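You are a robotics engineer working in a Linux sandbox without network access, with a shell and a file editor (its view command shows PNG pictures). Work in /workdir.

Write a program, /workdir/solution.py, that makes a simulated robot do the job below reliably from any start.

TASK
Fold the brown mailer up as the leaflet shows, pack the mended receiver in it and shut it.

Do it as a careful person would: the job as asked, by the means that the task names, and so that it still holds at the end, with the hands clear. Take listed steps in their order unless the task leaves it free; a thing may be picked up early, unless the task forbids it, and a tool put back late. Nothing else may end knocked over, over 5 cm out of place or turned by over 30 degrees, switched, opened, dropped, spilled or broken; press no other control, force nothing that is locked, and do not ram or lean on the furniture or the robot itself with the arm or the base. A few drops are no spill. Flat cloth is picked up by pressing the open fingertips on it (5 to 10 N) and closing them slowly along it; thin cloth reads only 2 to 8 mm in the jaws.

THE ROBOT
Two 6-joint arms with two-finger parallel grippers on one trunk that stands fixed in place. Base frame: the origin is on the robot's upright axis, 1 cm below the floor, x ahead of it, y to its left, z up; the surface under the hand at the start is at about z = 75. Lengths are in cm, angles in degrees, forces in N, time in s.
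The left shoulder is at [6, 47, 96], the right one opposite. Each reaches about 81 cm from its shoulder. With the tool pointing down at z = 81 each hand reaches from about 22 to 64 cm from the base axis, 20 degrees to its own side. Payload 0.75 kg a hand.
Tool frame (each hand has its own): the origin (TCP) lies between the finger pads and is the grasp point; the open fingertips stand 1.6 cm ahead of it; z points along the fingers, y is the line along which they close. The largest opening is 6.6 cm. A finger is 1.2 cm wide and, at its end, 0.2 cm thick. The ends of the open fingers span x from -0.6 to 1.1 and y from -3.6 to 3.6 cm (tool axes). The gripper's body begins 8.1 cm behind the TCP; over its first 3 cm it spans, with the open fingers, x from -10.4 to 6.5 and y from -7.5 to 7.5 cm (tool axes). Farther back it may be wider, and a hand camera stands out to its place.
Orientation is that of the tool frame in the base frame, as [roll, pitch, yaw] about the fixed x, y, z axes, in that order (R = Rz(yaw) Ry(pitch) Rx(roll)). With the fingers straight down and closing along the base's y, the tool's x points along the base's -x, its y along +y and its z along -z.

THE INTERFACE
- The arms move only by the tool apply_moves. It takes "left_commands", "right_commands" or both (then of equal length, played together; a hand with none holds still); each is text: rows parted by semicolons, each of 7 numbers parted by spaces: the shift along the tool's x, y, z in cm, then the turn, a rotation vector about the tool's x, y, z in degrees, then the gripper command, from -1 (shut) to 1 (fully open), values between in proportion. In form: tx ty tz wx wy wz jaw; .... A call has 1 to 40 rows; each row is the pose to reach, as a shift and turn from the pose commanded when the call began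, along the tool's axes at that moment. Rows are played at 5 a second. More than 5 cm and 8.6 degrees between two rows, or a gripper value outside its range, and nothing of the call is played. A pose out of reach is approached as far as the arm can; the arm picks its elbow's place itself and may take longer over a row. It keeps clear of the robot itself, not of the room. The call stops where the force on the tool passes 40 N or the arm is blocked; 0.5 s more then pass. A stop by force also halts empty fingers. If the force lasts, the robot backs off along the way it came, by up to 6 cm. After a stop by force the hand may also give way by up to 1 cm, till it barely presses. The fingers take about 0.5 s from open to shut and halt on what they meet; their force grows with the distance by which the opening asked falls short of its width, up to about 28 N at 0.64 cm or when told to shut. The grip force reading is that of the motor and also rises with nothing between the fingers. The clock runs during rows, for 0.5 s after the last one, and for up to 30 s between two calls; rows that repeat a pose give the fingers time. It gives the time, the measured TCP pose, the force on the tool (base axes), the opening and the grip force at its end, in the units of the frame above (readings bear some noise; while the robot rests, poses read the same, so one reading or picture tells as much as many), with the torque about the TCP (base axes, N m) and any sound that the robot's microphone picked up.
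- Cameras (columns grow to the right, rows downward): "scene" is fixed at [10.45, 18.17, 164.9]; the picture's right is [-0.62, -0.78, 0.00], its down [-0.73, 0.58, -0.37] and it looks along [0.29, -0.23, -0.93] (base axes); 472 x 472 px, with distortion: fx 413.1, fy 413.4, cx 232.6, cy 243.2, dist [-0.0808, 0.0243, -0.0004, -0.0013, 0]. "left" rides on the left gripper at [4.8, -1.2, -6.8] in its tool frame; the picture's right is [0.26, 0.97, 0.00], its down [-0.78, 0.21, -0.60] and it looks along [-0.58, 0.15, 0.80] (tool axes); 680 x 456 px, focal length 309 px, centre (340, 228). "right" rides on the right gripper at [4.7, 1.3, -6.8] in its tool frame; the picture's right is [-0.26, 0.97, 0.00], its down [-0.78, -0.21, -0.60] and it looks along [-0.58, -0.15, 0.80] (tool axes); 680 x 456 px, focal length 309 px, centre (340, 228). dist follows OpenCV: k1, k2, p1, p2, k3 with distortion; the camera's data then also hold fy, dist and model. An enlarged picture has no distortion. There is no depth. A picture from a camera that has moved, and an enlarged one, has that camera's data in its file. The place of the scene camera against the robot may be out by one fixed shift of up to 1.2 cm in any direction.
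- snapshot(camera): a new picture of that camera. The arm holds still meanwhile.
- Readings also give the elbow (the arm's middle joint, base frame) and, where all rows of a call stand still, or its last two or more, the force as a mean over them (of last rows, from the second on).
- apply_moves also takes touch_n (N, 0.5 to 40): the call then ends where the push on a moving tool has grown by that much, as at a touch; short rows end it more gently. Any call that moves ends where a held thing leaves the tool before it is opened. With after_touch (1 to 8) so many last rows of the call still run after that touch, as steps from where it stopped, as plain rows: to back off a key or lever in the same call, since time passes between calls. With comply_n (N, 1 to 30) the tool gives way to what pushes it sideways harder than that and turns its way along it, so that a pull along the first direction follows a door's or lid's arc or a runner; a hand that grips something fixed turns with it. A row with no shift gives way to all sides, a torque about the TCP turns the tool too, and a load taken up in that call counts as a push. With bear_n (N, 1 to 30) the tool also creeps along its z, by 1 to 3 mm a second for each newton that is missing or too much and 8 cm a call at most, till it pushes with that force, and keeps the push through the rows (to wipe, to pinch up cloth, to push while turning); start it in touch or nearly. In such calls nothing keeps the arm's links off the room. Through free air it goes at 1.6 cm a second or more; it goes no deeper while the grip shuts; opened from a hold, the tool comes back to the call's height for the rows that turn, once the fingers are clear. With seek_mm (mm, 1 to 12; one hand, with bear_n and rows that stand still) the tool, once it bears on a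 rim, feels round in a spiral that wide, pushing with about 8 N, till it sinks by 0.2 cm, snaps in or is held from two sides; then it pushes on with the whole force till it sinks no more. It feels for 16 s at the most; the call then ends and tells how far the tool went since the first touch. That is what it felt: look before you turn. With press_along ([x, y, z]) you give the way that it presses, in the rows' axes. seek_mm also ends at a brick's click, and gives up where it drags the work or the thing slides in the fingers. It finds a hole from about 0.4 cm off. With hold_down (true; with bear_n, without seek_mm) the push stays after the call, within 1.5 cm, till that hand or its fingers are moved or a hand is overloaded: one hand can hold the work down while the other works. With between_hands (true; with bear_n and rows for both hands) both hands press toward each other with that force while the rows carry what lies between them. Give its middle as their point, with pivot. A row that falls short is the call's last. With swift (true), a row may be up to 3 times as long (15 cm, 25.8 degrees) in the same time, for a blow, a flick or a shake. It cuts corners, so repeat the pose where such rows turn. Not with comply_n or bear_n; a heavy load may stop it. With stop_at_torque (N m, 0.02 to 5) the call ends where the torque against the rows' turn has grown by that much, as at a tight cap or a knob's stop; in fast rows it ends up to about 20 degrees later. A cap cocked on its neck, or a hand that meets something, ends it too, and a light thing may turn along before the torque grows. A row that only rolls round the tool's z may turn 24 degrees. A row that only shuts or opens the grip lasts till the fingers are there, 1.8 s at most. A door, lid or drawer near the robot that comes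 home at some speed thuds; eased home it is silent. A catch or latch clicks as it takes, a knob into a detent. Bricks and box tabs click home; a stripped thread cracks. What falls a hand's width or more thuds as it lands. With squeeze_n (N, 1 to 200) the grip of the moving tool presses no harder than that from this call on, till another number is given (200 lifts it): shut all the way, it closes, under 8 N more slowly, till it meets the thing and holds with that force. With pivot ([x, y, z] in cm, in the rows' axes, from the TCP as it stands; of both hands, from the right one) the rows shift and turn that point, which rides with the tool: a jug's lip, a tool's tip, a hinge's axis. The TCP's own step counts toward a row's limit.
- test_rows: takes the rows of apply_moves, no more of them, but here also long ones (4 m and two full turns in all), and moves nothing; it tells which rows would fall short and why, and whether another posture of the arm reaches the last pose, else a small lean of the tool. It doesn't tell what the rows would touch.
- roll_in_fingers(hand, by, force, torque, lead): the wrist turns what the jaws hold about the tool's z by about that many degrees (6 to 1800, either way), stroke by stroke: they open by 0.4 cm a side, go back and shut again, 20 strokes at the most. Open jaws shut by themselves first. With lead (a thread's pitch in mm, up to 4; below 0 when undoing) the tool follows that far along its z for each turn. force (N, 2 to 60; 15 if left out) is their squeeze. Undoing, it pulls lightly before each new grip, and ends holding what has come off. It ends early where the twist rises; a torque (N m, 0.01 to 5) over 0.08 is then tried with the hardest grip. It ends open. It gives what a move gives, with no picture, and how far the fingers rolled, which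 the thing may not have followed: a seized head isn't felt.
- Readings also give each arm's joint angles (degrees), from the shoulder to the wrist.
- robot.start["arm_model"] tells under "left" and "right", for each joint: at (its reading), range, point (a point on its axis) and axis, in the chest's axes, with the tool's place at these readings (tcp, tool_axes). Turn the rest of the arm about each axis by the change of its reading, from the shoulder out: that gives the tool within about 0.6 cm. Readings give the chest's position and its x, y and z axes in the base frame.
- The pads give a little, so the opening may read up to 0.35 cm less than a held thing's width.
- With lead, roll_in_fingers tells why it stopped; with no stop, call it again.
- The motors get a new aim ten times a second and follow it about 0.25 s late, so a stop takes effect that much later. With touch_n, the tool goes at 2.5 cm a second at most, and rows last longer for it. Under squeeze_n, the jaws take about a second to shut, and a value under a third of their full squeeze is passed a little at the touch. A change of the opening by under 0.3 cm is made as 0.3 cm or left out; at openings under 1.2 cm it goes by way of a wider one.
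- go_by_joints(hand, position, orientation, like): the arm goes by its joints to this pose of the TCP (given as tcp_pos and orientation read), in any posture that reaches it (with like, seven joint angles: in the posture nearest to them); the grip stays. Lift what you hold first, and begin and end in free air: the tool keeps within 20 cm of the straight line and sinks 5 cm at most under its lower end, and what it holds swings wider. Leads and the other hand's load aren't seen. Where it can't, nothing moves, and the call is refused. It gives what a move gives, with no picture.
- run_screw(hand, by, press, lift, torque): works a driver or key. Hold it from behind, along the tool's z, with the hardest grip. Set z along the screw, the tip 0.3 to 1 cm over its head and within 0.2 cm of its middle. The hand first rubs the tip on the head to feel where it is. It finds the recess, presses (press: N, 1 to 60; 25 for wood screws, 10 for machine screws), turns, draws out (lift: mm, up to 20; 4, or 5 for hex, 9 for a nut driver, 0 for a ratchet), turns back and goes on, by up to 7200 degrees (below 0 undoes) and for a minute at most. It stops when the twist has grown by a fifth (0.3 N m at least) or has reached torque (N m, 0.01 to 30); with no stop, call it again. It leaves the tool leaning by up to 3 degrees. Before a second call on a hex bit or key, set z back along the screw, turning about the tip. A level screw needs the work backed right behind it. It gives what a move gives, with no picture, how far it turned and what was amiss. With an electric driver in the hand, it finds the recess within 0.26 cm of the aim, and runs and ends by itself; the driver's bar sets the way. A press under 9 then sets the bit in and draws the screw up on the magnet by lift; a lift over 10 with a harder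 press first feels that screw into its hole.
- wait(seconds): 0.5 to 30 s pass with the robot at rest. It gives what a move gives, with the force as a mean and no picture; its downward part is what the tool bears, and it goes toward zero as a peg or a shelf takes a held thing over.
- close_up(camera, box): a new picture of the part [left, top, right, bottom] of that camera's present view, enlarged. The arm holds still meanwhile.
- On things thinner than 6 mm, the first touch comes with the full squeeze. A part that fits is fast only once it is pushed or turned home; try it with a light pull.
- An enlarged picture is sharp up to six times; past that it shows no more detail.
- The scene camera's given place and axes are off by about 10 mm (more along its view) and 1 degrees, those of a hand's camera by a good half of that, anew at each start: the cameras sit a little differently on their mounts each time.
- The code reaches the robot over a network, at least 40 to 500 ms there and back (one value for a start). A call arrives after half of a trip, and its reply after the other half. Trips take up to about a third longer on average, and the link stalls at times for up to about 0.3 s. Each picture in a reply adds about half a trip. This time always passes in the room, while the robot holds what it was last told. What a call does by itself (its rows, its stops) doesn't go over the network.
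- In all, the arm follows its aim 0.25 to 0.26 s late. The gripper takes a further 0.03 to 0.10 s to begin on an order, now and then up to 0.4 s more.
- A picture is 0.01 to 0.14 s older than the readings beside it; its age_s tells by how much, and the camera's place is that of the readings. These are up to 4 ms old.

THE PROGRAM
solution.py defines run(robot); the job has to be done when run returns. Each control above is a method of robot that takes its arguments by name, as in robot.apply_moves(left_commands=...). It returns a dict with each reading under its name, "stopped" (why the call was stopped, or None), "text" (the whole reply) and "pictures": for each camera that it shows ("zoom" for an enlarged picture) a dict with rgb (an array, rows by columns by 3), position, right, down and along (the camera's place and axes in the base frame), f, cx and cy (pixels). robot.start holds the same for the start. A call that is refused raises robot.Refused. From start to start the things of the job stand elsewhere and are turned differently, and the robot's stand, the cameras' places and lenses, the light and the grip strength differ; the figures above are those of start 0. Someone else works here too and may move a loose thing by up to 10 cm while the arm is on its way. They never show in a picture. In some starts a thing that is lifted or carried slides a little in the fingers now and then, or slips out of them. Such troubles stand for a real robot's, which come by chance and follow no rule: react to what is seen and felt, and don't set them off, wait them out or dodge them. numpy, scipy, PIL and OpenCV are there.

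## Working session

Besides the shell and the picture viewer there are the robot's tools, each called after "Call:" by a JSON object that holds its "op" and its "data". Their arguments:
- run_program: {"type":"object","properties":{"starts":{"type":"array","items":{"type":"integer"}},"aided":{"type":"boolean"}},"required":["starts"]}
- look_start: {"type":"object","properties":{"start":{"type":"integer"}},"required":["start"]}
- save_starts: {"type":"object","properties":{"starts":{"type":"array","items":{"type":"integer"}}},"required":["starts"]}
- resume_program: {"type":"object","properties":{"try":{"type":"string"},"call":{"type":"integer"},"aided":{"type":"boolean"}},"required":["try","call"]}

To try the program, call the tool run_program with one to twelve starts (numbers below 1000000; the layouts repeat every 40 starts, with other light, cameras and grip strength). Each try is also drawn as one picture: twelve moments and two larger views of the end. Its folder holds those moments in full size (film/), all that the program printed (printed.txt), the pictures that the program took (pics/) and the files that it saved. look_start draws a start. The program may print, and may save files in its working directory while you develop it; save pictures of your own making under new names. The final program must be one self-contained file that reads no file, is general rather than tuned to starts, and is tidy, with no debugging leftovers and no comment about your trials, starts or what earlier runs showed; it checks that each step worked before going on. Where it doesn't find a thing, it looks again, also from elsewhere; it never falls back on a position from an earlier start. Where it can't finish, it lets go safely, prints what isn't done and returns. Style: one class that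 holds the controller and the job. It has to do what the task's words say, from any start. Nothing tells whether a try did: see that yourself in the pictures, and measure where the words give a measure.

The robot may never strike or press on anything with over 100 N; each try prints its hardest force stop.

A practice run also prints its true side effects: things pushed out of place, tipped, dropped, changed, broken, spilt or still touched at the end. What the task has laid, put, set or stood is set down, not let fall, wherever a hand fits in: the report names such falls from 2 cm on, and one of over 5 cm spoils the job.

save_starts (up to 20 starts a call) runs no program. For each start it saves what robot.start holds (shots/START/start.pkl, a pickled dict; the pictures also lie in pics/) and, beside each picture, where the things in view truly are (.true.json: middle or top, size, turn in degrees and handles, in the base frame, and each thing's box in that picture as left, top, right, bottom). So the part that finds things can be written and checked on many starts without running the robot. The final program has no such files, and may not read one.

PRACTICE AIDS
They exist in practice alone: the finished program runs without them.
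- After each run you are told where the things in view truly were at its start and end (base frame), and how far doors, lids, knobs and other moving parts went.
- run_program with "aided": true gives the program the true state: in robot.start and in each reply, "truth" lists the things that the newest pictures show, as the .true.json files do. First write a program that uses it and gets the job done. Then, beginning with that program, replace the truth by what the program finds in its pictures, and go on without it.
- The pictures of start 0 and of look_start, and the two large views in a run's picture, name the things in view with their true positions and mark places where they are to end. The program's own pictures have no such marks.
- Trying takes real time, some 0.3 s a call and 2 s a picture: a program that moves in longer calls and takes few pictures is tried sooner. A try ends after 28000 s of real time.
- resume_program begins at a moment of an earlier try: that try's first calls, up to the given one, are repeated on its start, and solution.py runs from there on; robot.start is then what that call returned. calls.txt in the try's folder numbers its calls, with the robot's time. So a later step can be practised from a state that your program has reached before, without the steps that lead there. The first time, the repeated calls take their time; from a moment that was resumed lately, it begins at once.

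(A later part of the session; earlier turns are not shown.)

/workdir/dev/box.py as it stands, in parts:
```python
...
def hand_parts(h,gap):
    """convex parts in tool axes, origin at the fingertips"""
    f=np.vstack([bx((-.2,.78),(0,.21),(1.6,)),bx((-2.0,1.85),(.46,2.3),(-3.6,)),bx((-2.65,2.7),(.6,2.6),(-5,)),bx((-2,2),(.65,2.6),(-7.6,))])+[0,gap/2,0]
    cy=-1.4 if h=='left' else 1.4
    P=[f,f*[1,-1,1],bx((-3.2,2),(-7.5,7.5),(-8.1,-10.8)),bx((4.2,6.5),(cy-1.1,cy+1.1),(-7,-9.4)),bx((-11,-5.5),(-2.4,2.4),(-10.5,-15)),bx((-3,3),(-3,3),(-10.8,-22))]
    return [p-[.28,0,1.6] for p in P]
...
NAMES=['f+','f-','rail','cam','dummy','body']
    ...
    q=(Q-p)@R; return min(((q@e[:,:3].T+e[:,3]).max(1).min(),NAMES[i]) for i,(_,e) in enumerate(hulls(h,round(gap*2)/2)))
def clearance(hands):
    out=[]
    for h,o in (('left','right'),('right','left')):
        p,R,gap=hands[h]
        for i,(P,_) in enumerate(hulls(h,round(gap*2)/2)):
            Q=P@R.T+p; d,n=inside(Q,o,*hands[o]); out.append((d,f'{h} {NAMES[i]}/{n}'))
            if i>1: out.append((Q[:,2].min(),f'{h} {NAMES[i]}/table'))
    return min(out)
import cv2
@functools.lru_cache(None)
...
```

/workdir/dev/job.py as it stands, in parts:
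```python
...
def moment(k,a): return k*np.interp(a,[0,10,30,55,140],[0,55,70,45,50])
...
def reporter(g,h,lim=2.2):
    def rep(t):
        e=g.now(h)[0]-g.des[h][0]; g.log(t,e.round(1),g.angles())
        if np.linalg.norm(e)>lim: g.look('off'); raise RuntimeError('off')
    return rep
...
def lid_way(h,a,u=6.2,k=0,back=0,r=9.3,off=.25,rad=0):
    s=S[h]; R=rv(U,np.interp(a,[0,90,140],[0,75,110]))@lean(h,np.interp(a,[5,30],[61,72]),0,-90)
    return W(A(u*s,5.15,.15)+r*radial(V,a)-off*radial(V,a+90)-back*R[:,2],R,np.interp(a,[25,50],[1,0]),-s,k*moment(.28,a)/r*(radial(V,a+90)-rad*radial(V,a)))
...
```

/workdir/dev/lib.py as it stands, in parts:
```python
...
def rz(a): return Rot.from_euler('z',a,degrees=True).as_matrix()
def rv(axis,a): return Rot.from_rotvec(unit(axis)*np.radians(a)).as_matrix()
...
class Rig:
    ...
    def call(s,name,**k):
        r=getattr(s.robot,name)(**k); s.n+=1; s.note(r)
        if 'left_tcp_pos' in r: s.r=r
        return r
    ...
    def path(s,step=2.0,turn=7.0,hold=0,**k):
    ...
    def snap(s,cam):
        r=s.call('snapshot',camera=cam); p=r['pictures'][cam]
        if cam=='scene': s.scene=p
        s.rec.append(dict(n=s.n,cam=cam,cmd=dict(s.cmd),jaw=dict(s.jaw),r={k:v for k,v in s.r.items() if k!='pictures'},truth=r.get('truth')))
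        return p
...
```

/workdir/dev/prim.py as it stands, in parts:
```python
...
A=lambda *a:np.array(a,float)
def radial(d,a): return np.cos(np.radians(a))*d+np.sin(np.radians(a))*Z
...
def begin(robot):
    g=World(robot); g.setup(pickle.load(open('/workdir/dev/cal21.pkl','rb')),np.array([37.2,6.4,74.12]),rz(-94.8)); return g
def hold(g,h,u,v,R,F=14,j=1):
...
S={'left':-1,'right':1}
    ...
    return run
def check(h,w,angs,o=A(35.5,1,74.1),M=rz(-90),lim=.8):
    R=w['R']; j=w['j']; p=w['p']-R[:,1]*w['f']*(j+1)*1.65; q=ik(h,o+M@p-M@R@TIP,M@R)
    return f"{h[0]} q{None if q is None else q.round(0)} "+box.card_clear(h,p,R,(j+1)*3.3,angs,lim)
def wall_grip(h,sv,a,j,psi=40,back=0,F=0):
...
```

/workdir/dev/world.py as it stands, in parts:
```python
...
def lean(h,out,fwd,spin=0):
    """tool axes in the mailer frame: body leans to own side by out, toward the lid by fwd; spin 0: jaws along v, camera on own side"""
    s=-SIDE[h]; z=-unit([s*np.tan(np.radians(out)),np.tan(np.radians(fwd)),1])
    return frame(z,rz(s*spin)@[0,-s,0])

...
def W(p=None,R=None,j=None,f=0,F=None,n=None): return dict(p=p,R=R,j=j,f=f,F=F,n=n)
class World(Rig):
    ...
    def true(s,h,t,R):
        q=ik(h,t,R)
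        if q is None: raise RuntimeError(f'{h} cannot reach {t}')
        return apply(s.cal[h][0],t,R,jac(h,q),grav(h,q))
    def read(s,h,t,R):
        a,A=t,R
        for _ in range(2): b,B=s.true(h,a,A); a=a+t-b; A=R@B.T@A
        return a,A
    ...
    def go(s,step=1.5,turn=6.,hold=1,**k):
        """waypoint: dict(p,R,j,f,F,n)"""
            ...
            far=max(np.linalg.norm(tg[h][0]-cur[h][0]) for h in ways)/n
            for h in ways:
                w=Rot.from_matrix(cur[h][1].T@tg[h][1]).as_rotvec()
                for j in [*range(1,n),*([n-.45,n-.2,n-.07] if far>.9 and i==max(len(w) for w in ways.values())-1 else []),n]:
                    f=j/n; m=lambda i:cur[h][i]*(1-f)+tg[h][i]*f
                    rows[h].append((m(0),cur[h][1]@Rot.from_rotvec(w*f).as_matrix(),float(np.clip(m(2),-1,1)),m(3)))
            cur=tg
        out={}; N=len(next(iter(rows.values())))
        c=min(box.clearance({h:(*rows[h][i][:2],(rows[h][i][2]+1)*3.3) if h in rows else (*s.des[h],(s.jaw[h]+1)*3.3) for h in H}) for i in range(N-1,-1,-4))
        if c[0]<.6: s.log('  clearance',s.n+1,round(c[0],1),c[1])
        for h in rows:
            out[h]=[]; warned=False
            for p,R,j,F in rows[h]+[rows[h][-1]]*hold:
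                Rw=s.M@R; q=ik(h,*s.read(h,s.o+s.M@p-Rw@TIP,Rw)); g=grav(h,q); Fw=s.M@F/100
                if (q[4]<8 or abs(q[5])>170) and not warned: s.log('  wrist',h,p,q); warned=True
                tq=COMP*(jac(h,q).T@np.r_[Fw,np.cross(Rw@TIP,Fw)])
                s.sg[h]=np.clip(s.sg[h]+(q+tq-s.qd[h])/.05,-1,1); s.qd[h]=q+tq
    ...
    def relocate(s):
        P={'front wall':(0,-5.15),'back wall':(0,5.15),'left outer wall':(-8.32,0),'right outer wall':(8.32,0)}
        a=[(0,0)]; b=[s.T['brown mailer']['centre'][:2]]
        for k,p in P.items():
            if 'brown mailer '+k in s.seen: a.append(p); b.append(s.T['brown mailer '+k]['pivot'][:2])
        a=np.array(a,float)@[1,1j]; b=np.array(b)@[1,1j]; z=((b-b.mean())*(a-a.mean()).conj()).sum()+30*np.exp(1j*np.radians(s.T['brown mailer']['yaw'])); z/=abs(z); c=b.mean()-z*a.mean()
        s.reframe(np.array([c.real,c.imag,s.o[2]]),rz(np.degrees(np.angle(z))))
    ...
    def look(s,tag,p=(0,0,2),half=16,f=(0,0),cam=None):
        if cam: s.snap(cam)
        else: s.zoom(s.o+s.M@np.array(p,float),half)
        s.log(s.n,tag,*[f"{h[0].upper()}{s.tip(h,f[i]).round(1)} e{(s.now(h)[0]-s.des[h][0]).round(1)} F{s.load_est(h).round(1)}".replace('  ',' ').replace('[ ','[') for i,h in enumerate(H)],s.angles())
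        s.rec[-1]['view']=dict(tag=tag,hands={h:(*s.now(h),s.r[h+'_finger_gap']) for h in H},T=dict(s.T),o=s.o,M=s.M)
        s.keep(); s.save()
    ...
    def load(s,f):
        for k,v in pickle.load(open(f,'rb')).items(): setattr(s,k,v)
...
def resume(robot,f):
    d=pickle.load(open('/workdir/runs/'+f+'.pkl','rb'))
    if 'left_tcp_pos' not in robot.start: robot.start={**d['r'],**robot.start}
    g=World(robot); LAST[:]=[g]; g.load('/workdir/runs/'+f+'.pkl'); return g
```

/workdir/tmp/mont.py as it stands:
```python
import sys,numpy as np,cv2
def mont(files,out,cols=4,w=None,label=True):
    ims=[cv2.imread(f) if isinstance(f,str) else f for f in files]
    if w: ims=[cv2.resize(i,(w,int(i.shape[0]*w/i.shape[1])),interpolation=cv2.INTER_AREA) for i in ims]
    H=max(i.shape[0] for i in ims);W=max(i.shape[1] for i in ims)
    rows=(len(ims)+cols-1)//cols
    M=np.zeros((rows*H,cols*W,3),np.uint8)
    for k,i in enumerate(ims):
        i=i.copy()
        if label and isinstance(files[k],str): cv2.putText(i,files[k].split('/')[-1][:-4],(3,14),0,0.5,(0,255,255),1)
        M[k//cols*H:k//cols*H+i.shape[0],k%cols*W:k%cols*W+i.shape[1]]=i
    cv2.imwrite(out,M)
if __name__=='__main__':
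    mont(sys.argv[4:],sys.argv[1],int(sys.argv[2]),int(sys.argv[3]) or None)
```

```bash
cd /workdir && python3 - <<'EOF'
import json,glob
for n in range(0,40,3):
    f=glob.glob(f'shots/{n}/pics/*scene*.true.json')[0]; T=json.load(open(f))
    T=T if isinstance(T,list) else T['things']
    if n==0: print([t['name'] for t in T])
    print(n,[(t['name'],t.get('centre'),t.get('size'),t.get('yaw')) for t in T if 'mailer ' not in t['name']])
EOF
python3 tmp/mont.py tmp/a.png 4 400 $(for n in 1 2 4 5 6 7 9 21; do ls shots/$n/pics/*scene.png; done)
```

```text
['brown mailer', 'mended receiver', 'brown mailer inside', 'brown mailer left front ear', 'brown mailer left outer wall', 'brown mailer left wall top', 'brown mailer right back ear', 'brown mailer left inner wall', 'brown mailer right inner wall', 'brown mailer right wall top', 'brown mailer right lid wing', 'brown mailer right outer wall', 'brown mailer front wall', 'brown mailer left back ear', 'brown mailer back wall', 'brown mailer right front ear']
0 [('brown mailer', [34.0, 9.1, 75.1], [16.6, 10.3, 0.3], -118.0), ('mended receiver', [32.1, -18.1, 76.2], [4.4, 6.8, 2.4], -156.0)]
3 [('brown mailer', [39.1, 11.0, 75.0], [16.6, 10.3, 0.3], -74.0), ('mended receiver', [46.9, -15.1, 76.1], [4.4, 6.8, 2.4], -118.0)]
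6 [('brown mailer', [29.4, 13.6, 74.7], [16.6, 10.3, 0.3], -82.0), ('mended receiver', [31.1, -17.2, 75.7], [4.4, 6.8, 2.4], -53.0)]
9 [('brown mailer', [29.9, 19.7, 73.8], [16.6, 10.3, 0.3], -97.0), ('mended receiver', [33.9, -11.2, 74.9], [4.4, 6.8, 2.4], 122.0)]
12 [('brown mailer', [31.8, 9.4, 74.8], [16.6, 10.3, 0.3], -74.0), ('mended receiver', [48.7, -4.2, 75.9], [4.4, 6.8, 2.4], -76.0), ('racing wheel', [33.0, -30.6, 78.3], [5.6, 5.6, 2.4], 5.0)]
15 [('brown mailer', [38.1, 10.3, 75.1], [16.6, 10.3, 0.3], -113.0), ('mended receiver', [52.2, -14.5, 76.1], [4.4, 6.8, 2.4], -25.0), ('racing wheel', [37.1, -35.8, 78.5], [5.6, 5.6, 2.4], -1.0)]
18 [('brown mailer', [26.7, 5.7, 74.6], [16.6, 10.3, 0.3], -82.0), ('mended receiver', [33.2, -16.9, 75.7], [4.4, 6.8, 2.4], 178.0)]
21 [('brown mailer', [37.2, 6.4, 74.3], [16.6, 10.3, 0.3], -95.0), ('mended receiver', [53.9, -18.9, 75.3], [4.4, 6.8, 2.4], -1.0)]
24 [('brown mailer', [28.6, 14.4, 74.6], [16.6, 10.3, 0.3], -60.0), ('mended receiver', [45.1, -18.4, 75.7], [4.4, 6.8, 2.4], 67.0)]
27 [('brown mailer', [31.2, 7.4, 74.5], [16.6, 10.3, 0.3], -76.0), ('mended receiver', [43.7, -12.5, 75.6], [4.4, 6.8, 2.4], 113.0)]
30 [('brown mailer', [38.2, 13.9, 73.5], [16.6, 10.3, 0.3], -116.0), ('mended receiver', [41.8, -16.3, 74.5], [4.4, 6.8, 2.4], -172.0)]
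33 [('brown mailer', [30.0, 5.4, 73.9], [16.6, 10.3, 0.3], -77.0), ('mended receiver', [51.8, -7.6, 75.0], [4.4, 6.8, 2.4], -150.0)]
36 [('brown mailer', [33.0, -4.8, 73.6], [16.6, 10.3, 0.3], -61.0), ('mended receiver', [31.1, -33.4, 74.6], [4.4, 6.8, 2.4], 8.0), ('racing wheel', [37.0, -45.1, 77.0], [5.6, 5.6, 2.4], -3.0), ('racing wheel', [28.6, -44.7, 77.0], [5.6, 5.6, 2.4], -3.0), ('racing wheel', [36.7, -51.9, 77.0], [5.6, 5.6, 2.4], 177.0), ('racing wheel', [28.3, -51.5, 77.0], [5.6, 5.6, 2.4], 177.0), ('wheel board', [32.6, -48.3, 74.0], [12.4, 14.0, 1.2], -93.0), ('car battery', [49.6, -45.0, 74.5], [3.4, 9.6, 2.2], -93.0)]
39 [('brown mailer', [35.4, 12.8, 74.1], [16.6, 10.3, 0.3], -62.0), ('mended receiver', [31.5, -17.2, 75.2], [4.4, 6.8, 2.4], 46.0)]
```

View /workdir/tmp/a.png

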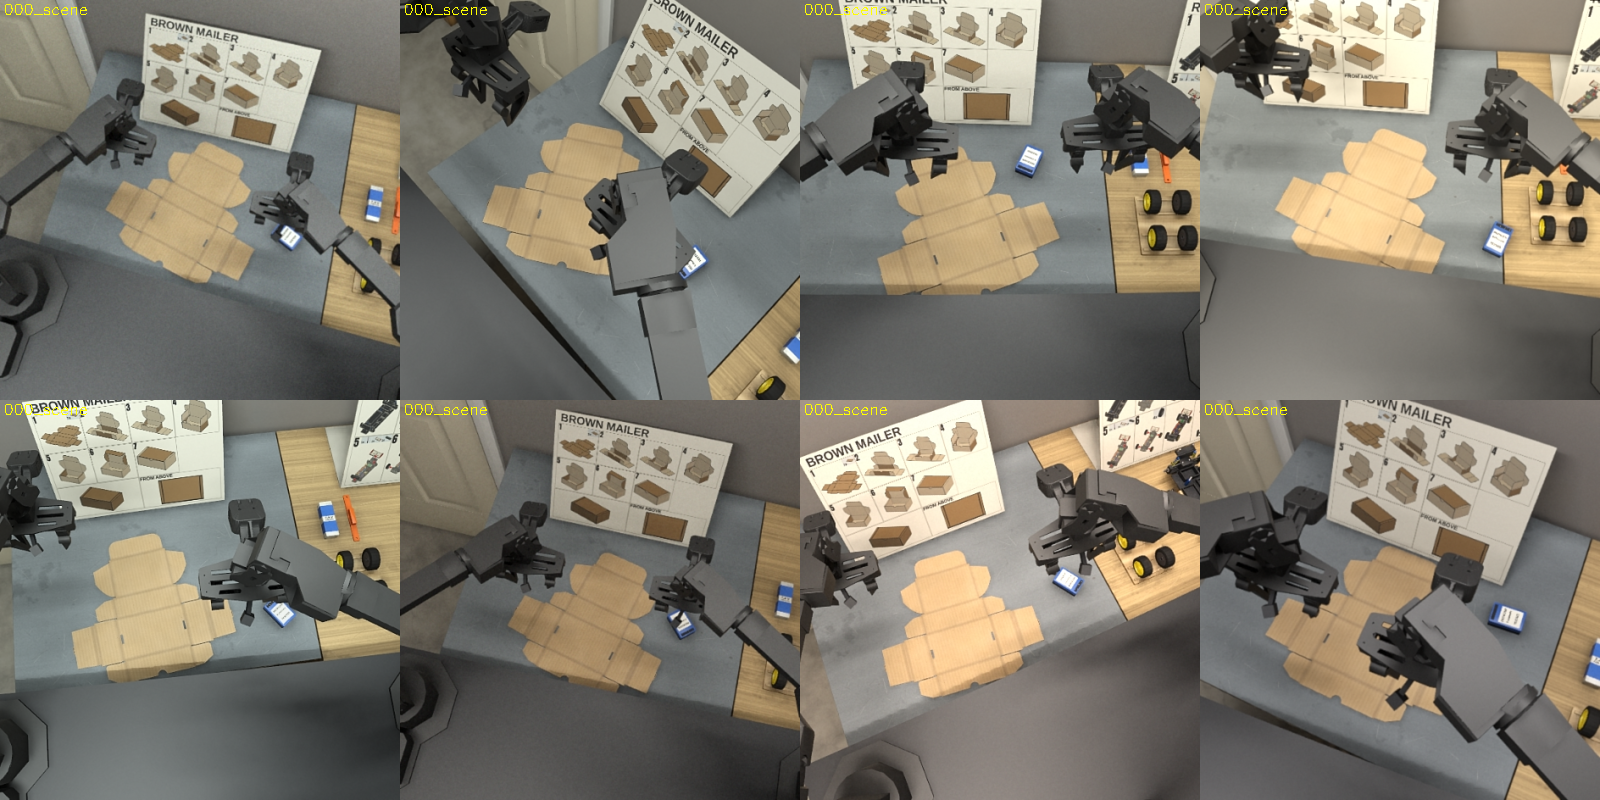

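```bash
cd /workdir && python3 - <<'EOF'
import re
s=open('dev/box.py').read()
s=s.replace("def clearance(hands):","def clearance(hands,O=None,M=None):").replace("""f'{h} {NAMES[i]}/table'))
    return min(out)""","""f'{h} {NAMES[i]}/table'))
            if O is not None: out.append(((60+.27*Q[:,2]-(Q@M.T+O)[:,0]).min(),f'{h} {NAMES[i]}/leaflet'))
    return min(out)""")
open('dev/box.py','w').write(s)
s=open('dev/world.py').read()
s=s.replace("for h in H}) for i in range(N-1,-1,-4))","for h in H},s.o,s.M) for i in range(N-1,-1,-4))")
open('dev/world.py','w').write(s)
s=open('dev/prim.py').read()
s=s.replace("""o=A(35.5,1,74.1),M=rz(-90),lim=.8):""","""o=A(39.7,1,74.1),M=rz(-90),lim=.8):""").replace("""    return f"{h[0]} q{None if q is None else q.round(0)} "+""","""    Q=(np.vstack(box.hand_parts(h,(j+1)*3.3))@R.T+p)@M.T+[o[0],0,0]
    return f"{h[0]} q{None if q is None else q.round(0)} leaf{(60+.27*Q[:,2]-Q[:,0]).min():.0f} body{np.where(Q[:,2]<15,Q[:,0],99).min()-17.7:.0f} "+""")
open('dev/prim.py','w').write(s)
EOF
cat >> dev/job.py <<'EOF'
def back_way(h,a,u=5.5,k=0,r=10.5,off=.6):
    s=S[h]; R=rv(U,np.interp(a,[30,80],[30,0]))@lean(h,np.interp(a,[20,40,100,150],[66,75,70,52]),0,-90)
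    return W(A(u*s,5.15,.15)+r*radial(V,a)-off*radial(V,a+90),R,-1,0,k*moment(.28,a)/r*radial(V,a+90))
def set_lid_wall(g,h,rep):
    g.go(**{h:[back_way(h,30,18),back_way(h,21,13)]},step=2); g.go(**{h:back_way(h,21)},step=1); rep('in')
    for a in (40,70,100,130,145,160):
        g.go(**{h:[back_way(h,b,k=np.clip((b-35)/45,0,1)) for b in (a-15,a)]},step=.8,hold=0); rep(a)
    g.call('wait',seconds=10); g.look('pressed')
    g.go(**{h:[back_way(h,a,k=max(0,a-80)/55) for a in (135,120,105,90,72)]},step=1.2); rep('rel')
    g.go(**{h:back_way(h,72,17)})
EOF
cat > tmp/c1.py <<'EOF'
import sys; sys.path.insert(0,'/workdir/dev')
from job import *
for a in (21,40,70,100,130,145,160): print(a,check('left',back_way('left',a),dict(BW=np.clip(a,33,142),FW=84,lw=25,LID=max(0,a-142)*2)))
EOF
python3 tmp/c1.py
cat > solution.py <<'EOF'
import sys; sys.path.insert(0,'/workdir/dev')
from job import *
@guarded
def run(robot):
    g=resume(robot,'060_start21/state66'); h='left'; o='right'; rep=reporter(g,h); g.snap('left'); g.relocate()
    set_lid_wall(g,h,rep); g.look('BW B'); g.relocate()
EOF
```

```text
21 l q[ 25.  58.  78. 103.  50. -76.] leaf-0 body28 lw/f-@6.7:-0.84 table/rail@0:-0.11 LID/f-@2.7:0.32
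40 l q[ 23.  57.  79. 102.  60. -70.] leaf-0 body28 lw/f-@6.2:-1.14 LID/f-@1.6:-0.44 LID/f+@1.8:-0.1 lw/f+@1.7:-0.1
70 l q[ 25.  47.  88.  97.  59. -50.] leaf3 body25 lw/f-@6.4:-1.14 LID/f-@2.0:-0.54 LID/f+@1.7:-0.49 lw/f+@1.6:-0.45
100 l q[ 28.  40. 100.  98.  57. -48.] leaf8 body20 lw/f+@1.6:-0.49 LID/f+@1.7:-0.47 LID/f-@2.0:-0.42 lw/f-@2.0:-0.41
130 l q[ 34.  33. 110.  96.  46. -46.] leaf14 body15 lw/f+@1.6:-0.18 LID/f+@1.6:-0.16 LID/f-@-0.0:0.07 lw/f-@1.8:0.3
145 l q[ 37.  33. 112.  95.  40. -45.] leaf15 body13 LID/f+@0.1:0.05 LID/f-@-0.2:0.09 lw/f+@1.4:0.18 lw/f-@1.6:0.77
160 l q[ 39.  35. 114.  99.  39. -49.] leaf16 body11 lfe/f+@2.9:-0.32 FW/f+@2.7:-0.23 FW/f-@1.7:0.04 LID/f+@-0.4:0.31 LID/f-@-0.4:0.35 lw/f+@0.9:0.77
```

Call:
{"op": "resume_program", "data": {"try": "060_start21", "call": 66, "aided": true}}

```text
start 21: the program ran to its end; ended at 190 s after 15 calls; force stops 0; side effects: post box right inner is still touched; picture: runs/062_start21/film.png
truly, at the start (base frame, cm): brown mailer middle [37.2, 6.4, 74.3], turned -95.0 degrees; mended receiver middle [53.9, -18.9, 75.3], turned -1.0 degrees; brown mailer inside top [37.6, 6.4, 74.4], turned -95.0 degrees; brown mailer left front ear middle [30.4, 17.2, 74.3], turned to -0.0 degrees (shut 90.0, open 0.0); brown mailer left outer wall middle [38.1, 17.4, 74.3], turned to -0.0 degrees (shut 90.0, open 0.0); brown mailer front wall middle [29.4, 7.1, 74.3], turned to 0.0 degrees (shut 90.0, open 0.0); brown mailer left wall top middle [38.4, 20.3, 74.3], turned to -0.0 degrees (shut 90.0, open 0.0); brown mailer left inner wall middle [38.6, 23.2, 74.3], turned to -0.0 degrees (shut 90.0, open 0.0); brown mailer left back ear middle [45.7, 15.9, 74.3], turned to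 0.0 degrees (shut 90.0, open 0.0); brown mailer back wall middle [45.0, 5.7, 74.3], turned to -0.0 degrees (shut 90.0, open 0.0); brown mailer right front ear middle [28.7, -3.1, 74.3], turned to -0.0 degrees (shut 90.0, open 0.0); brown mailer right outer wall middle [36.3, -4.6, 74.3], turned to -0.0 degrees (shut 90.0, open 0.0); brown mailer right inner wall middle [35.8, -10.4, 74.3], turned to -0.0 degrees (shut 90.0, open 0.0); brown mailer right wall top middle [36.0, -7.5, 74.3], turned to -0.0 degrees (shut 90.0, open 0.0); brown mailer left lid wing middle [53.4, 14.2, 74.3], turned to 0.0 degrees (shut 90.0, open 0.0); brown mailer right back ear middle [44.0, -4.4, 74.3], turned to 0.0 degrees (shut 90.0, open 0.0)
truly, at the end (base frame, cm): brown mailer middle [39.7, 1.5, 74.3], turned -93.0 degrees; mended receiver middle [53.9, -18.9, 75.3], turned -1.0 degrees; brown mailer inside top [40.1, 1.5, 74.4], turned -93.0 degrees; brown mailer right inner wall middle [38.8, -15.3, 74.3], turned to 0.4 degrees (shut 90.0, open 0.0); brown mailer right wall top middle [39.0, -12.4, 74.3], turned to -0.1 degrees (shut 90.0, open 0.0); brown mailer right outer wall middle [39.1, -9.5, 74.3], turned to -0.4 degrees (shut 90.0, open 0.0); brown mailer right front ear middle [33.6, -8.4, 76.8], turned to -1.1 degrees (shut 90.0, open 0.0); brown mailer right back ear middle [46.4, -9.1, 75.7], turned to 0.4 degrees (shut 90.0, open 0.0); brown mailer left lid wing middle [53.6, 9.8, 80.5], turned to 25.2 degrees (shut 90.0, open 0.0); brown mailer left back ear middle [47.5, 11.4, 75.6], turned to 0.0 degrees (shut 90.0, open 0.0); brown mailer left inner wall middle [40.5, 18.4, 74.3], turned to -0.1 degrees (shut 90.0, open 0.0); brown mailer left wall top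 middle [40.4, 15.5, 74.3], turned to 0.2 degrees (shut 90.0, open 0.0); brown mailer right lid wing middle [53.1, -8.3, 79.8], turned to 0.1 degrees (shut 90.0, open 0.0); brown mailer left outer wall middle [40.2, 12.5, 74.3], turned to 0.2 degrees (shut 90.0, open 0.0); brown mailer front wall middle [34.2, 1.8, 76.9], turned to 81.8 degrees (shut 90.0, open 0.0); brown mailer back wall middle [47.1, 1.2, 75.7], turned to 32.5 degrees (shut 90.0, open 0.0)
truly, parts that move: brown mailer left front ear turns from 90 (shut) to 0 (open) degrees: -0 at the start, -1.1 to -0 on the way, -1.1 at the end; brown mailer left outer wall turns from 90 (shut) to 0 (open) degrees: -0 at the start, -0 to 0.2 on the way, 0.2 at the end; brown mailer front wall turns from 90 (shut) to 0 (open) degrees: 0 at the start, 0 to 83 on the way, 81.8 at the end; brown mailer left wall top turns from 90 (shut) to 0 (open) degrees: -0 at the start, -0 to 0.3 on the way, 0.2 at the end; brown mailer left inner wall turns from 90 (shut) to 0 (open) degrees: -0 at the start, -0.1 to -0 on the way, -0.1 at the end; brown mailer left back ear turns from 90 (shut) to 0 (open) degrees: 0 at the start, 0 to 0 on the way, 0 at the end; brown mailer back wall turns from 90 (shut) to 0 (open) degrees: -0 at the start, -0 to 60.8 on the way, 32.5 at the end; brown mailer right front ear turns from 90 (shut) to 0 (open) degrees: -0 at the start, -1.1 to -0 on the way, -1.1 at the end
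```

```bash
cd /workdir && ./show 3 500
```

```text
runs/062_start21
 clearance 68 -1.5 left dummy/leaflet
 clearance 69 -1.4 left dummy/leaflet
in [-0.2 0.2 0. ] BW=33 RO=2 lw=27 | [39.7, 1.4, 74.5] -93.0 t2
 clearance 70 -1.0 left dummy/leaflet
40 [-0.1 -0.2 -0.1] BW=40 RO=2 RT=2 lw=27 | [39.7, 1.4, 75.4] -93.0 t6
 clearance 71 0.5 left dummy/leaflet
70 [0. -0.1 0.3] BW=61 RO=3 RT=5 RI=5 lw=26 | [39.7, 1.2, 77.0] -93.0 t12
100 [0.5 -0.5 0. ] FW=83 BW=32 lw=25 | [39.6, 1.5, 74.3] -93.0 t0
130 [0.3 -0.6 -0.2] FW=83 BW=32 lw=25 | [39.7, 1.5, 74.3] -93.0 t0
145 [0.1 -0.5 -0.1] FW=83 BW=32 | [39.7, 1.5, 74.3] -93.0 t0
160 [0.1 -0.2 -0.2] FW=83 BW=32 | [39.7, 1.5, 74.3] -93.0 t0
78 pressed L[-5.4 -4.7 4.1] e[0.1 -0.2 -0.2] F[1.9 1.2 -2.3] R[15.2 -0. 0.7] e[0.1 0.2 0.3] F[2.8 -2.4 -15.4] FW=83 BW=32 | [39.7, 1.5, 74.3] -93.0 t0
rel [0. -0.2 0. ] BW=32 lw=25 | [39.7, 1.5, 74.3] -93.0 t0
81 BW B L[-17. 8.9 10.2] e[0. -0.1 0.2] F[0.6 1. -0.7] R[15.2 -0. 0.7] e[0.1 0.2 0.3] F[3.5 -3.3 -15.6] FW=82 BW=32 lw=25 | [39.7, 1.5, 74.3] -93.0 t0
```

```bash
cd /workdir && cat >> dev/job.py <<'EOF'
def back_way(h,a,u=5.5,k=0,off=.35):
    s=S[h]; R=lean(h,np.interp(a,[45,90,150],[66,62,45]),np.interp(a,[45,80,140],[30,35,0]),0); r=np.interp(a,[60,150],[9.5,8.5])
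    return W(A(u*s,5.15,.15)+r*radial(V,a)-off*radial(V,a+90),R,-1,0,k*moment(.28,a)/r*(radial(V,a+90)-.5*radial(V,a)))
def set_lid_wall(g,h,rep):
    g.go(**{h:[lid_way(h,22,17),lid_way(h,22,12)]},step=2); g.go(**{h:lid_way(h,22)},step=1); rep('in')
    g.go(**{h:[lid_way(h,a,k=min(1,(a-35)/45),rad=.5) for a in (40,55,70,85,100,112)]},step=.8); rep('one')
    g.go(**{h:[lid_way(h,a) for a in (90,70,45)]+[lid_way(h,45,15),back_way(h,40,15),back_way(h,40)]},step=1.5); rep('behind')
    for a in (70,100,130,145,158):
        g.go(**{h:[back_way(h,b,k=np.clip((b-55)/55,0,1)) for b in (a-15,a)]},step=.8,hold=0); rep(a)
    g.call('wait',seconds=10); g.look('pressed')
    g.go(**{h:[back_way(h,a,k=max(0,a-80)/55) for a in (135,120,105,90,68)]},step=1.2); rep('rel')
    g.go(**{h:back_way(h,68,17)})
EOF
sed -i 's/np.interp(a,\[0,90,140\],\[0,75,110\])/np.interp(a,[0,75,115],[0,62,75])/' dev/job.py
cat > tmp/c1.py <<'EOF'
import sys; sys.path.insert(0,'/workdir/dev')
from job import *
for a in (40,55,70,100,130,145,158): print(a,check('left',back_way('left',a),dict(BW=np.clip(a,53,142),FW=84,lw=25,LID=max(0,a-142)*2.5)))
EOF
python3 tmp/c1.py
```

```text
40 l q[  23.   64.   56.   73.   72. -110.] leaf-0 body30 lw/f-@6.4:-0.14 LID/f-@2.3:0.41
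55 l q[  23.   59.   62.   72.   72. -110.] leaf2 body28 lw/f-@6.6:-1.17 LID/f-@1.8:-0.47 LID/f+@2.7:-0.32 lw/f+@2.7:-0.32
70 l q[  24.   55.   68.   71.   72. -110.] leaf4 body26 lw/f-@4.4:-0.75 LID/f-@2.0:-0.54 LID/f+@-0.1:0.06 lw/f+@3.0:0.27
100 l q[  28.   44.   87.   73.   61. -115.] leaf10 body21 LID/f-@1.5:-0.23 lw/f-@1.4:-0.22 LID/f+@-0.2:0.1 lw/f+@1.1:0.51
130 l q[  35.   35.  102.   78.   43. -118.] leaf15 body15 LID/f-@0.4:-0.17 lw/f-@1.5:-0.11 LID/f+@-0.0:-0.05 lw/f+@1.2:0.35
145 l q[  38.   34.  107.   81.   35. -120.] leaf17 body13 LID/f-@0.0:-0.18 LID/f+@0.0:-0.06 lw/f-@1.3:0.1 lw/f+@1.1:0.33
158 l q[  39.   35.  108.   83.   33. -122.] leaf18 body12 LID/f+@-0.0:-0.14 LID/f-@-0.0:-0.08 lw/f+@1.0:0.48 lw/f-@1.0:0.5
```

Call:
{"op": "resume_program", "data": {"try": "060_start21", "call": 66, "aided": true}}

```text
start 21: the program ran to its end; ended at 200 s after 16 calls; force stops 0; side effects: post box right inner is still touched; picture: runs/063_start21/film.png
truly, at the start (base frame, cm): brown mailer middle [37.2, 6.4, 74.3], turned -95.0 degrees; mended receiver middle [53.9, -18.9, 75.3], turned -1.0 degrees; brown mailer inside top [37.6, 6.4, 74.4], turned -95.0 degrees; brown mailer left front ear middle [30.4, 17.2, 74.3], turned to -0.0 degrees (shut 90.0, open 0.0); brown mailer left outer wall middle [38.1, 17.4, 74.3], turned to -0.0 degrees (shut 90.0, open 0.0); brown mailer front wall middle [29.4, 7.1, 74.3], turned to 0.0 degrees (shut 90.0, open 0.0); brown mailer left wall top middle [38.4, 20.3, 74.3], turned to -0.0 degrees (shut 90.0, open 0.0); brown mailer left inner wall middle [38.6, 23.2, 74.3], turned to -0.0 degrees (shut 90.0, open 0.0); brown mailer left back ear middle [45.7, 15.9, 74.3], turned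 to 0.0 degrees (shut 90.0, open 0.0); brown mailer back wall middle [45.0, 5.7, 74.3], turned to -0.0 degrees (shut 90.0, open 0.0); brown mailer right front ear middle [28.7, -3.1, 74.3], turned to -0.0 degrees (shut 90.0, open 0.0); brown mailer right outer wall middle [36.3, -4.6, 74.3], turned to -0.0 degrees (shut 90.0, open 0.0); brown mailer right inner wall middle [35.8, -10.4, 74.3], turned to -0.0 degrees (shut 90.0, open 0.0); brown mailer right wall top middle [36.0, -7.5, 74.3], turned to -0.0 degrees (shut 90.0, open 0.0); brown mailer left lid wing middle [53.4, 14.2, 74.3], turned to 0.0 degrees (shut 90.0, open 0.0); brown mailer right back ear middle [44.0, -4.4, 74.3], turned to 0.0 degrees (shut 90.0, open 0.0)
truly, at the end (base frame, cm): brown mailer middle [39.2, 1.7, 74.3], turned -91.0 degrees; mended receiver middle [53.9, -18.9, 75.3], turned -1.0 degrees; brown mailer inside top [39.6, 1.6, 74.4], turned -91.0 degrees; brown mailer right inner wall middle [38.9, -15.2, 74.3], turned to 0.4 degrees (shut 90.0, open 0.0); brown mailer right wall top middle [38.9, -12.3, 74.3], turned to -0.4 degrees (shut 90.0, open 0.0); brown mailer right outer wall middle [39.0, -9.3, 74.3], turned to -0.0 degrees (shut 90.0, open 0.0); brown mailer right front ear middle [33.2, -8.4, 76.7], turned to -1.1 degrees (shut 90.0, open 0.0); brown mailer right back ear middle [44.7, -8.6, 76.8], turned to -11.4 degrees (shut 90.0, open 0.0); brown mailer left lid wing middle [44.2, 10.6, 84.6], turned to 19.0 degrees (shut 90.0, open 0.0); brown mailer left back ear middle [45.2, 11.7, 76.8], turned to -11.4 degrees (shut 90.0, open 0.0); brown mailer right lid wing middle [44.5, -7.6, 84.6], turned to 0.1 degrees (shut 90.0, open 0.0); brown mailer left inner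 wall middle [39.6, 18.5, 74.3], turned to -0.0 degrees (shut 90.0, open 0.0); brown mailer left wall top middle [39.5, 15.6, 74.3], turned to 0.3 degrees (shut 90.0, open 0.0); brown mailer left outer wall middle [39.5, 12.7, 74.3], turned to 0.0 degrees (shut 90.0, open 0.0); brown mailer back wall middle [44.5, 1.5, 76.9], turned to 87.3 degrees (shut 90.0, open 0.0); brown mailer front wall middle [33.5, 1.8, 76.8], turned to 76.4 degrees (shut 90.0, open 0.0)
truly, parts that move: brown mailer left front ear turns from 90 (shut) to 0 (open) degrees: -0 at the start, -1.1 to -0 on the way, -1.1 at the end; brown mailer left outer wall turns from 90 (shut) to 0 (open) degrees: -0 at the start, -0 to -0 on the way, 0 at the end; brown mailer front wall turns from 90 (shut) to 0 (open) degrees: 0 at the start, 0 to 83 on the way, 76.4 at the end; brown mailer left wall top turns from 90 (shut) to 0 (open) degrees: -0 at the start, -0 to 0.3 on the way, 0.3 at the end; brown mailer left inner wall turns from 90 (shut) to 0 (open) degrees: -0 at the start, -0 to -0 on the way, -0 at the end; brown mailer left back ear turns from 90 (shut) to 0 (open) degrees: 0 at the start, -25.9 to 0 on the way, -11.4 at the end; brown mailer back wall turns from 90 (shut) to 0 (open) degrees: -0 at the start, -0 to 147.2 on the way, 87.3 at the end; brown mailer right front ear turns from 90 (shut) to 0 (open) degrees: -0 at the start, -1.1 to -0 on the way, -1.1 at the end
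```

```bash
cd /workdir && ./show 3 500
```

```text
runs/063_start21
 clearance 68 -0.6 left dummy/leaflet
 clearance 69 -0.5 left dummy/leaflet
in [-0.1 0.1 0.1] BW=33 lw=25 | [39.7, 1.5, 74.3] -93.0 t0
one [-0.2 0.3 -0.1] BW=107 LID=4 lw=25 | [39.3, 1.6, 74.3] -91.0 t0
 clearance 71 -1.3 left rail/leaflet
behind [-0.2 0.2 0. ] FW=83 BW=50 lw=26 | [39.3, 1.6, 74.3] -91.0 t0
70 [-0.1 0. -0. ] BW=69 RO=2 lw=26 | [39.3, 1.6, 74.7] -91.0 t2
100 [-0.1 -0.1 0. ] BW=96 RO=2 LID=3 lw=26 | [39.3, 1.6, 74.5] -91.0 t1
130 [-0.1 -0. 0.1] BW=126 LID=3 lw=26 | [39.2, 1.7, 74.3] -91.0 t0
145 [-0.1 0.4 0.5] FW=83 BW=137 lbe=-2 rbe=-2 LID=7 lw=26 | [39.2, 1.7, 74.3] -91.0 t0
158 [-0.1 1.3 1. ] FW=81 BW=141 lbe=-7 rbe=-7 LID=15 lw=20 | [39.2, 1.7, 74.3] -91.0 t0
79 pressed L[-5.7 -1.6 4.3] e[-0.2 1. 0.6] F[-6. -7. -9.4] R[15.2 0.1 0.7] e[0.1 0.3 0.3] F[3.1 -3.1 -15. ] FW=77 BW=147 lbe=-26 rbe=-26 LID=9 lw=15 | [39.2, 1.7, 74.3] -91.0 t0
rel [0. -0. 0.] BW=87 lbe=-11 rbe=-11 LID=2 lw=19 | [39.2, 1.7, 74.3] -91.0 t0
82 BW B L[-17. 9. 8.8] e[-0. -0. 0.1] F[0.2 0.2 -0.4] R[15.2 0. 0.7] e[0.1 0.3 0.3] F[2.7 -2.7 -14.9] FW=76 BW=87 lbe=-11 rbe=-11 lw=19 | [39.2, 1.7, 74.3] -91.0 t0
```

```bash
cd /workdir && cat >> dev/job.py <<'EOF'
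def ear_way(h,sv,a,k=0,back=0,r=3.6,z=2.4):
    s=S[h]; e=lambda a:np.cos(np.radians(a))*s*U-np.sin(np.radians(a))*sv*V
    R=rz(-s*sv*np.interp(a,[0,160],[-10,8]))@lean(h,52,0,-90); off=np.interp(a,[0,50,90,160],[.9,.5,.3,.6])
    return W(A(7.99*s,5.3*sv,z)+r*e(a)-off*e(a+90)-back*R[:,2],R,-1,0,k*moment(.085,a)/r*e(a+90))
def fold_ear(g,h,sv,rep,top=160):
    g.go(**{h:[ear_way(h,sv,-28,back=6),ear_way(h,sv,-28)]},step=2); rep('behind')
    for a in (30,60,90,120,top): g.go(**{h:[ear_way(h,sv,b,1) for b in (a-15,a)]},step=.5,hold=0); rep(a)
    g.go(**{h:[ear_way(h,sv,a) for a in (135,110,85,65)]+[ear_way(h,sv,65,back=8)]},step=1); rep('out')
EOF
cat > tmp/c1.py <<'EOF'
import sys; sys.path.insert(0,'/workdir/dev')
from job import *
for sv in (1,-1):
  for a in (-28,0,40,90,130,160): print(a,check('left',ear_way('left',sv,a),dict(BW=86,FW=86,lw=25,lbe=max(a,-10) if sv>0 else 82,lfe=0 if sv>0 else max(a,-10))))
EOF
python3 tmp/c1.py
cat > solution.py <<'EOF'
import sys; sys.path.insert(0,'/workdir/dev')
from job import *
@guarded
def run(robot):
    g=resume(robot,'063_start21/state82'); h='left'; o='right'; rep=reporter(g,h); g.snap('left'); g.relocate()
    fold_ear(g,h,1,rep); g.look('back ear'); g.relocate()
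    fold_ear(g,h,-1,rep); g.look('front ear'); g.relocate()
EOF
```

```text
-28 l q[ 23.  50.  84.  67.  57. -33.] leaf2 body25 lbe/f+@2.0:0.63 lbe/f-@2.0:0.63
0 l q[ 22.  48.  89.  69.  56. -36.] leaf3 body23 lbe/f-@1.4:-0.12 lbe/f+@1.2:0.03
40 l q[ 25.  43. 100.  78.  50. -42.] leaf7 body20 lbe/f-@0.1:-0.02 lbe/f+@-0.1:0.06
90 l q[ 30.  41. 104.  88.  43. -44.] leaf9 body17 lbe/f-@-0.2:0.04 lbe/f+@-0.2:0.06 lw/rail@9.0:0.55
130 l q[ 33.  42. 103.  94.  38. -43.] leaf10 body17 lw/rail@10.6:-1.09 lw/f-@6.6:-0.6 lbe/f-@0.0:-0.01 lbe/f+@-0.2:0.03
160 l q[ 35.  43. 100.  96.  36. -41.] leaf9 body18 lw/rail@11.1:-1.5 lw/f-@7.4:-1.15 lbe/f-@0.8:-0.02 lbe/f+@-0.1:0.06 LID/f-@4.2:0.21 BW/f-@4.1:0.25 BW/f+@3.7:0.35 LID/rail@9.0:0.57
-28 l q[ 38.  32. 131. 126.  40. -72.] leaf21 body7 lfe/f+@2.0:0.48 lfe/f-@2.0:0.48
0 l q[ 35.  32. 130. 121.  40. -70.] leaf19 body8 lfe/f-@1.4:-0.21 lfe/f+@1.1:-0.01
40 l q[ 32.  35. 122. 107.  41. -61.] leaf16 body12 lfe/f-@0.0:0.02 lfe/f+@-0.2:0.11
90 l q[ 33.  39. 111.  95.  42. -51.] leaf13 body14 lfe/f-@-0.1:0.05 lfe/f+@-0.3:0.1
130 l q[ 35.  40. 107.  90.  43. -46.] leaf13 body14 lfe/f-@-0.0:-0.05 lfe/f+@-0.2:0.09
160 l q[ 37.  41. 105.  88.  44. -45.] leaf13 body13 lfe/f-@0.3:-0.02 lfe/f+@0.1:0.01 lw/dummy@11.5:0.42 FW/f-@4.1:0.56 FW/f+@3.8:0.61
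```

Call:
{"op": "resume_program", "data": {"try": "063_start21", "call": 82, "aided": true}}

```text
start 21: the program ran to its end; ended at 236 s after 18 calls; force stops 0; side effects: post box right inner is still touched; picture: runs/064_start21/film.png
truly, at the start (base frame, cm): brown mailer middle [37.2, 6.4, 74.3], turned -95.0 degrees; mended receiver middle [53.9, -18.9, 75.3], turned -1.0 degrees; brown mailer inside top [37.6, 6.4, 74.4], turned -95.0 degrees; brown mailer left front ear middle [30.4, 17.2, 74.3], turned to -0.0 degrees (shut 90.0, open 0.0); brown mailer left outer wall middle [38.1, 17.4, 74.3], turned to -0.0 degrees (shut 90.0, open 0.0); brown mailer front wall middle [29.4, 7.1, 74.3], turned to 0.0 degrees (shut 90.0, open 0.0); brown mailer left wall top middle [38.4, 20.3, 74.3], turned to -0.0 degrees (shut 90.0, open 0.0); brown mailer left inner wall middle [38.6, 23.2, 74.3], turned to -0.0 degrees (shut 90.0, open 0.0); brown mailer left back ear middle [45.7, 15.9, 74.3], turned to 0.0 degrees (shut 90.0, open 0.0); brown mailer back wall middle [45.0, 5.7, 74.3], turned to -0.0 degrees (shut 90.0, open 0.0); brown mailer right front ear middle [28.7, -3.1, 74.3], turned to -0.0 degrees (shut 90.0, open 0.0); brown mailer right outer wall middle [36.3, -4.6, 74.3], turned to -0.0 degrees (shut 90.0, open 0.0); brown mailer right inner wall middle [35.8, -10.4, 74.3], turned to -0.0 degrees (shut 90.0, open 0.0); brown mailer right wall top middle [36.0, -7.5, 74.3], turned to -0.0 degrees (shut 90.0, open 0.0); brown mailer left lid wing middle [53.4, 14.2, 74.3], turned to 0.0 degrees (shut 90.0, open 0.0); brown mailer right back ear middle [44.0, -4.4, 74.3], turned to 0.0 degrees (shut 90.0, open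 0.0)
truly, at the end (base frame, cm): brown mailer middle [37.4, 2.1, 74.3], turned -85.0 degrees; mended receiver middle [53.9, -18.9, 75.3], turned -1.0 degrees; brown mailer inside top [37.8, 2.1, 74.4], turned -85.0 degrees; brown mailer right inner wall middle [39.0, -14.7, 74.3], turned to 0.3 degrees (shut 90.0, open 0.0); brown mailer right wall top middle [38.7, -11.8, 74.3], turned to -0.3 degrees (shut 90.0, open 0.0); brown mailer right outer wall middle [38.4, -8.8, 74.3], turned to 0.0 degrees (shut 90.0, open 0.0); brown mailer right front ear middle [32.5, -8.6, 76.7], turned to -1.1 degrees (shut 90.0, open 0.0); brown mailer left inner wall middle [35.8, 18.9, 74.3], turned to 0.2 degrees (shut 90.0, open 0.0); brown mailer right back ear middle [44.1, -7.5, 76.8], turned to -11.4 degrees (shut 90.0, open 0.0); brown mailer left wall top middle [36.1, 16.0, 74.3], turned to 0.9 degrees (shut 90.0, open 0.0); brown mailer left front ear middle [32.8, 10.1, 77.3], turned to 81.0 degrees (shut 90.0, open 0.0); brown mailer left outer wall middle [36.4, 13.1, 74.3], turned to 0.0 degrees (shut 90.0, open 0.0); brown mailer left lid wing middle [41.2, 11.4, 84.6], turned to 25.5 degrees (shut 90.0, open 0.0); brown mailer left back ear middle [41.6, 12.8, 76.8], turned to 2.0 degrees (shut 90.0, open 0.0); brown mailer right lid wing middle [43.7, -6.4, 84.6], turned to 0.1 degrees (shut 90.0, open 0.0); brown mailer back wall middle [42.7, 2.6, 76.9], turned to 87.2 degrees (shut 90.0, open 0.0)
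truly, parts that move: brown mailer left front ear turns from 90 (shut) to 0 (open) degrees: -0 at the start, -1.1 to 159.3 on the way, 81 at the end; brown mailer left outer wall turns from 90 (shut) to 0 (open) degrees: -0 at the start, -0.6 to 0.1 on the way, 0 at the end; brown mailer front wall turns from 90 (shut) to 0 (open) degrees: 0 at the start, 0 to 90.4 on the way, 72.5 at the end; brown mailer left wall top turns from 90 (shut) to 0 (open) degrees: -0 at the start, -0 to 0.9 on the way, 0.9 at the end; brown mailer left inner wall turns from 90 (shut) to 0 (open) degrees: -0 at the start, -0 to 0.2 on the way, 0.2 at the end; brown mailer left back ear turns from 90 (shut) to 0 (open) degrees: 0 at the start, -25.9 to 13.7 on the way, 2 at the end; brown mailer back wall turns from 90 (shut) to 0 (open) degrees: -0 at the start, -0 to 147.2 on the way, 87.2 at the end; brown mailer right front ear turns from 90 (shut) to 0 (open) degrees: -0 at the start, -1.1 to -0 on the way, -1.1 at the end
```

```bash
cd /workdir && ./show 3 500
```

```text
runs/064_start21
behind [0. 0. 0.1] BW=87 lbe=-11 rbe=-11 LID=2 lw=19 | [39.2, 1.7, 74.3] -91.0 t0
30 [0.5 -0.4 0.2] BW=97 lbe=14 rbe=-11 lw=19 | [38.5, 2.0, 74.3] -88.0 t0
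60 [0.1 0.1 0.3] BW=103 lbe=12 rbe=-11 lw=19 | [37.8, 2.1, 74.3] -86.0 t0
90 [0.1 0.2 0.3] BW=114 lbe=2 rbe=-11 LID=2 lw=19 | [37.5, 2.1, 74.3] -85.0 t0
120 [-0.1 0.3 0.2] BW=112 lbe=2 rbe=-11 LID=2 lw=19 | [37.5, 2.1, 74.3] -85.0 t0
160 [-0.4 0.4 0.1] BW=108 lbe=2 rbe=-11 LID=2 lw=27 | [37.5, 2.1, 74.3] -85.0 t0
out [-0. -0. 0.1] lbe=2 rbe=-11 LID=2 lw=26 | [37.4, 2.1, 74.3] -84.0 t0
92 back ear L[-16.2 2.5 7.4] e[-0. -0. 0.1] F[1.6 1.7 -1.2] R[15.3 0. 0.7] e[-0. 0.3 0.3] F[5. -4.8 -16.3] lbe=2 rbe=-11 LID=2 lw=26 | [37.4, 2.1, 74.3] -84.0 t0
behind [-0.1 0.1 -0.1] FW=76 lbe=2 rbe=-11 lw=26 | [37.4, 2.1, 74.3] -84.0 t0
30 [-0.1 0.2 0.1] FW=90 lfe=30 lbe=2 rbe=-11 lw=26 | [37.4, 2.1, 74.3] -85.0 t0
60 [0.1 -0.1 0. ] FW=90 lfe=59 lbe=2 rbe=-11 lw=26 | [37.4, 2.1, 74.3] -85.0 t0
90 [-0. -0.2 0. ] FW=84 BW=87 lfe=88 lbe=2 rbe=-11 lw=26 | [37.4, 2.1, 74.3] -85.0 t0
120 [0.1 -0.2 0.1] FW=77 BW=87 lfe=120 lbe=2 rbe=-11 lw=26 | [37.4, 2.1, 74.3] -85.0 t0
160 [0.1 -0.5 -0.1] FW=72 BW=87 lfe=159 lbe=2 rbe=-11 lw=26 | [37.4, 2.1, 74.3] -85.0 t0
out [0.1 -0.1 0. ] BW=87 lfe=81 lbe=2 rbe=-11 lw=26 | [37.4, 2.1, 74.3] -85.0 t0
100 front ear L[-16.1 -2.6 7.3] e[0.1 -0.1 0. ] F[1.4 1. -2.6] R[15.8 0. 0.7] e[-0. 0.3 0.3] F[3. -3.8 -15.7] BW=87 lfe=81 lbe=2 rbe=-11 lw=26 | [37.4, 2.1, 74.3] -85.0 t0
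```

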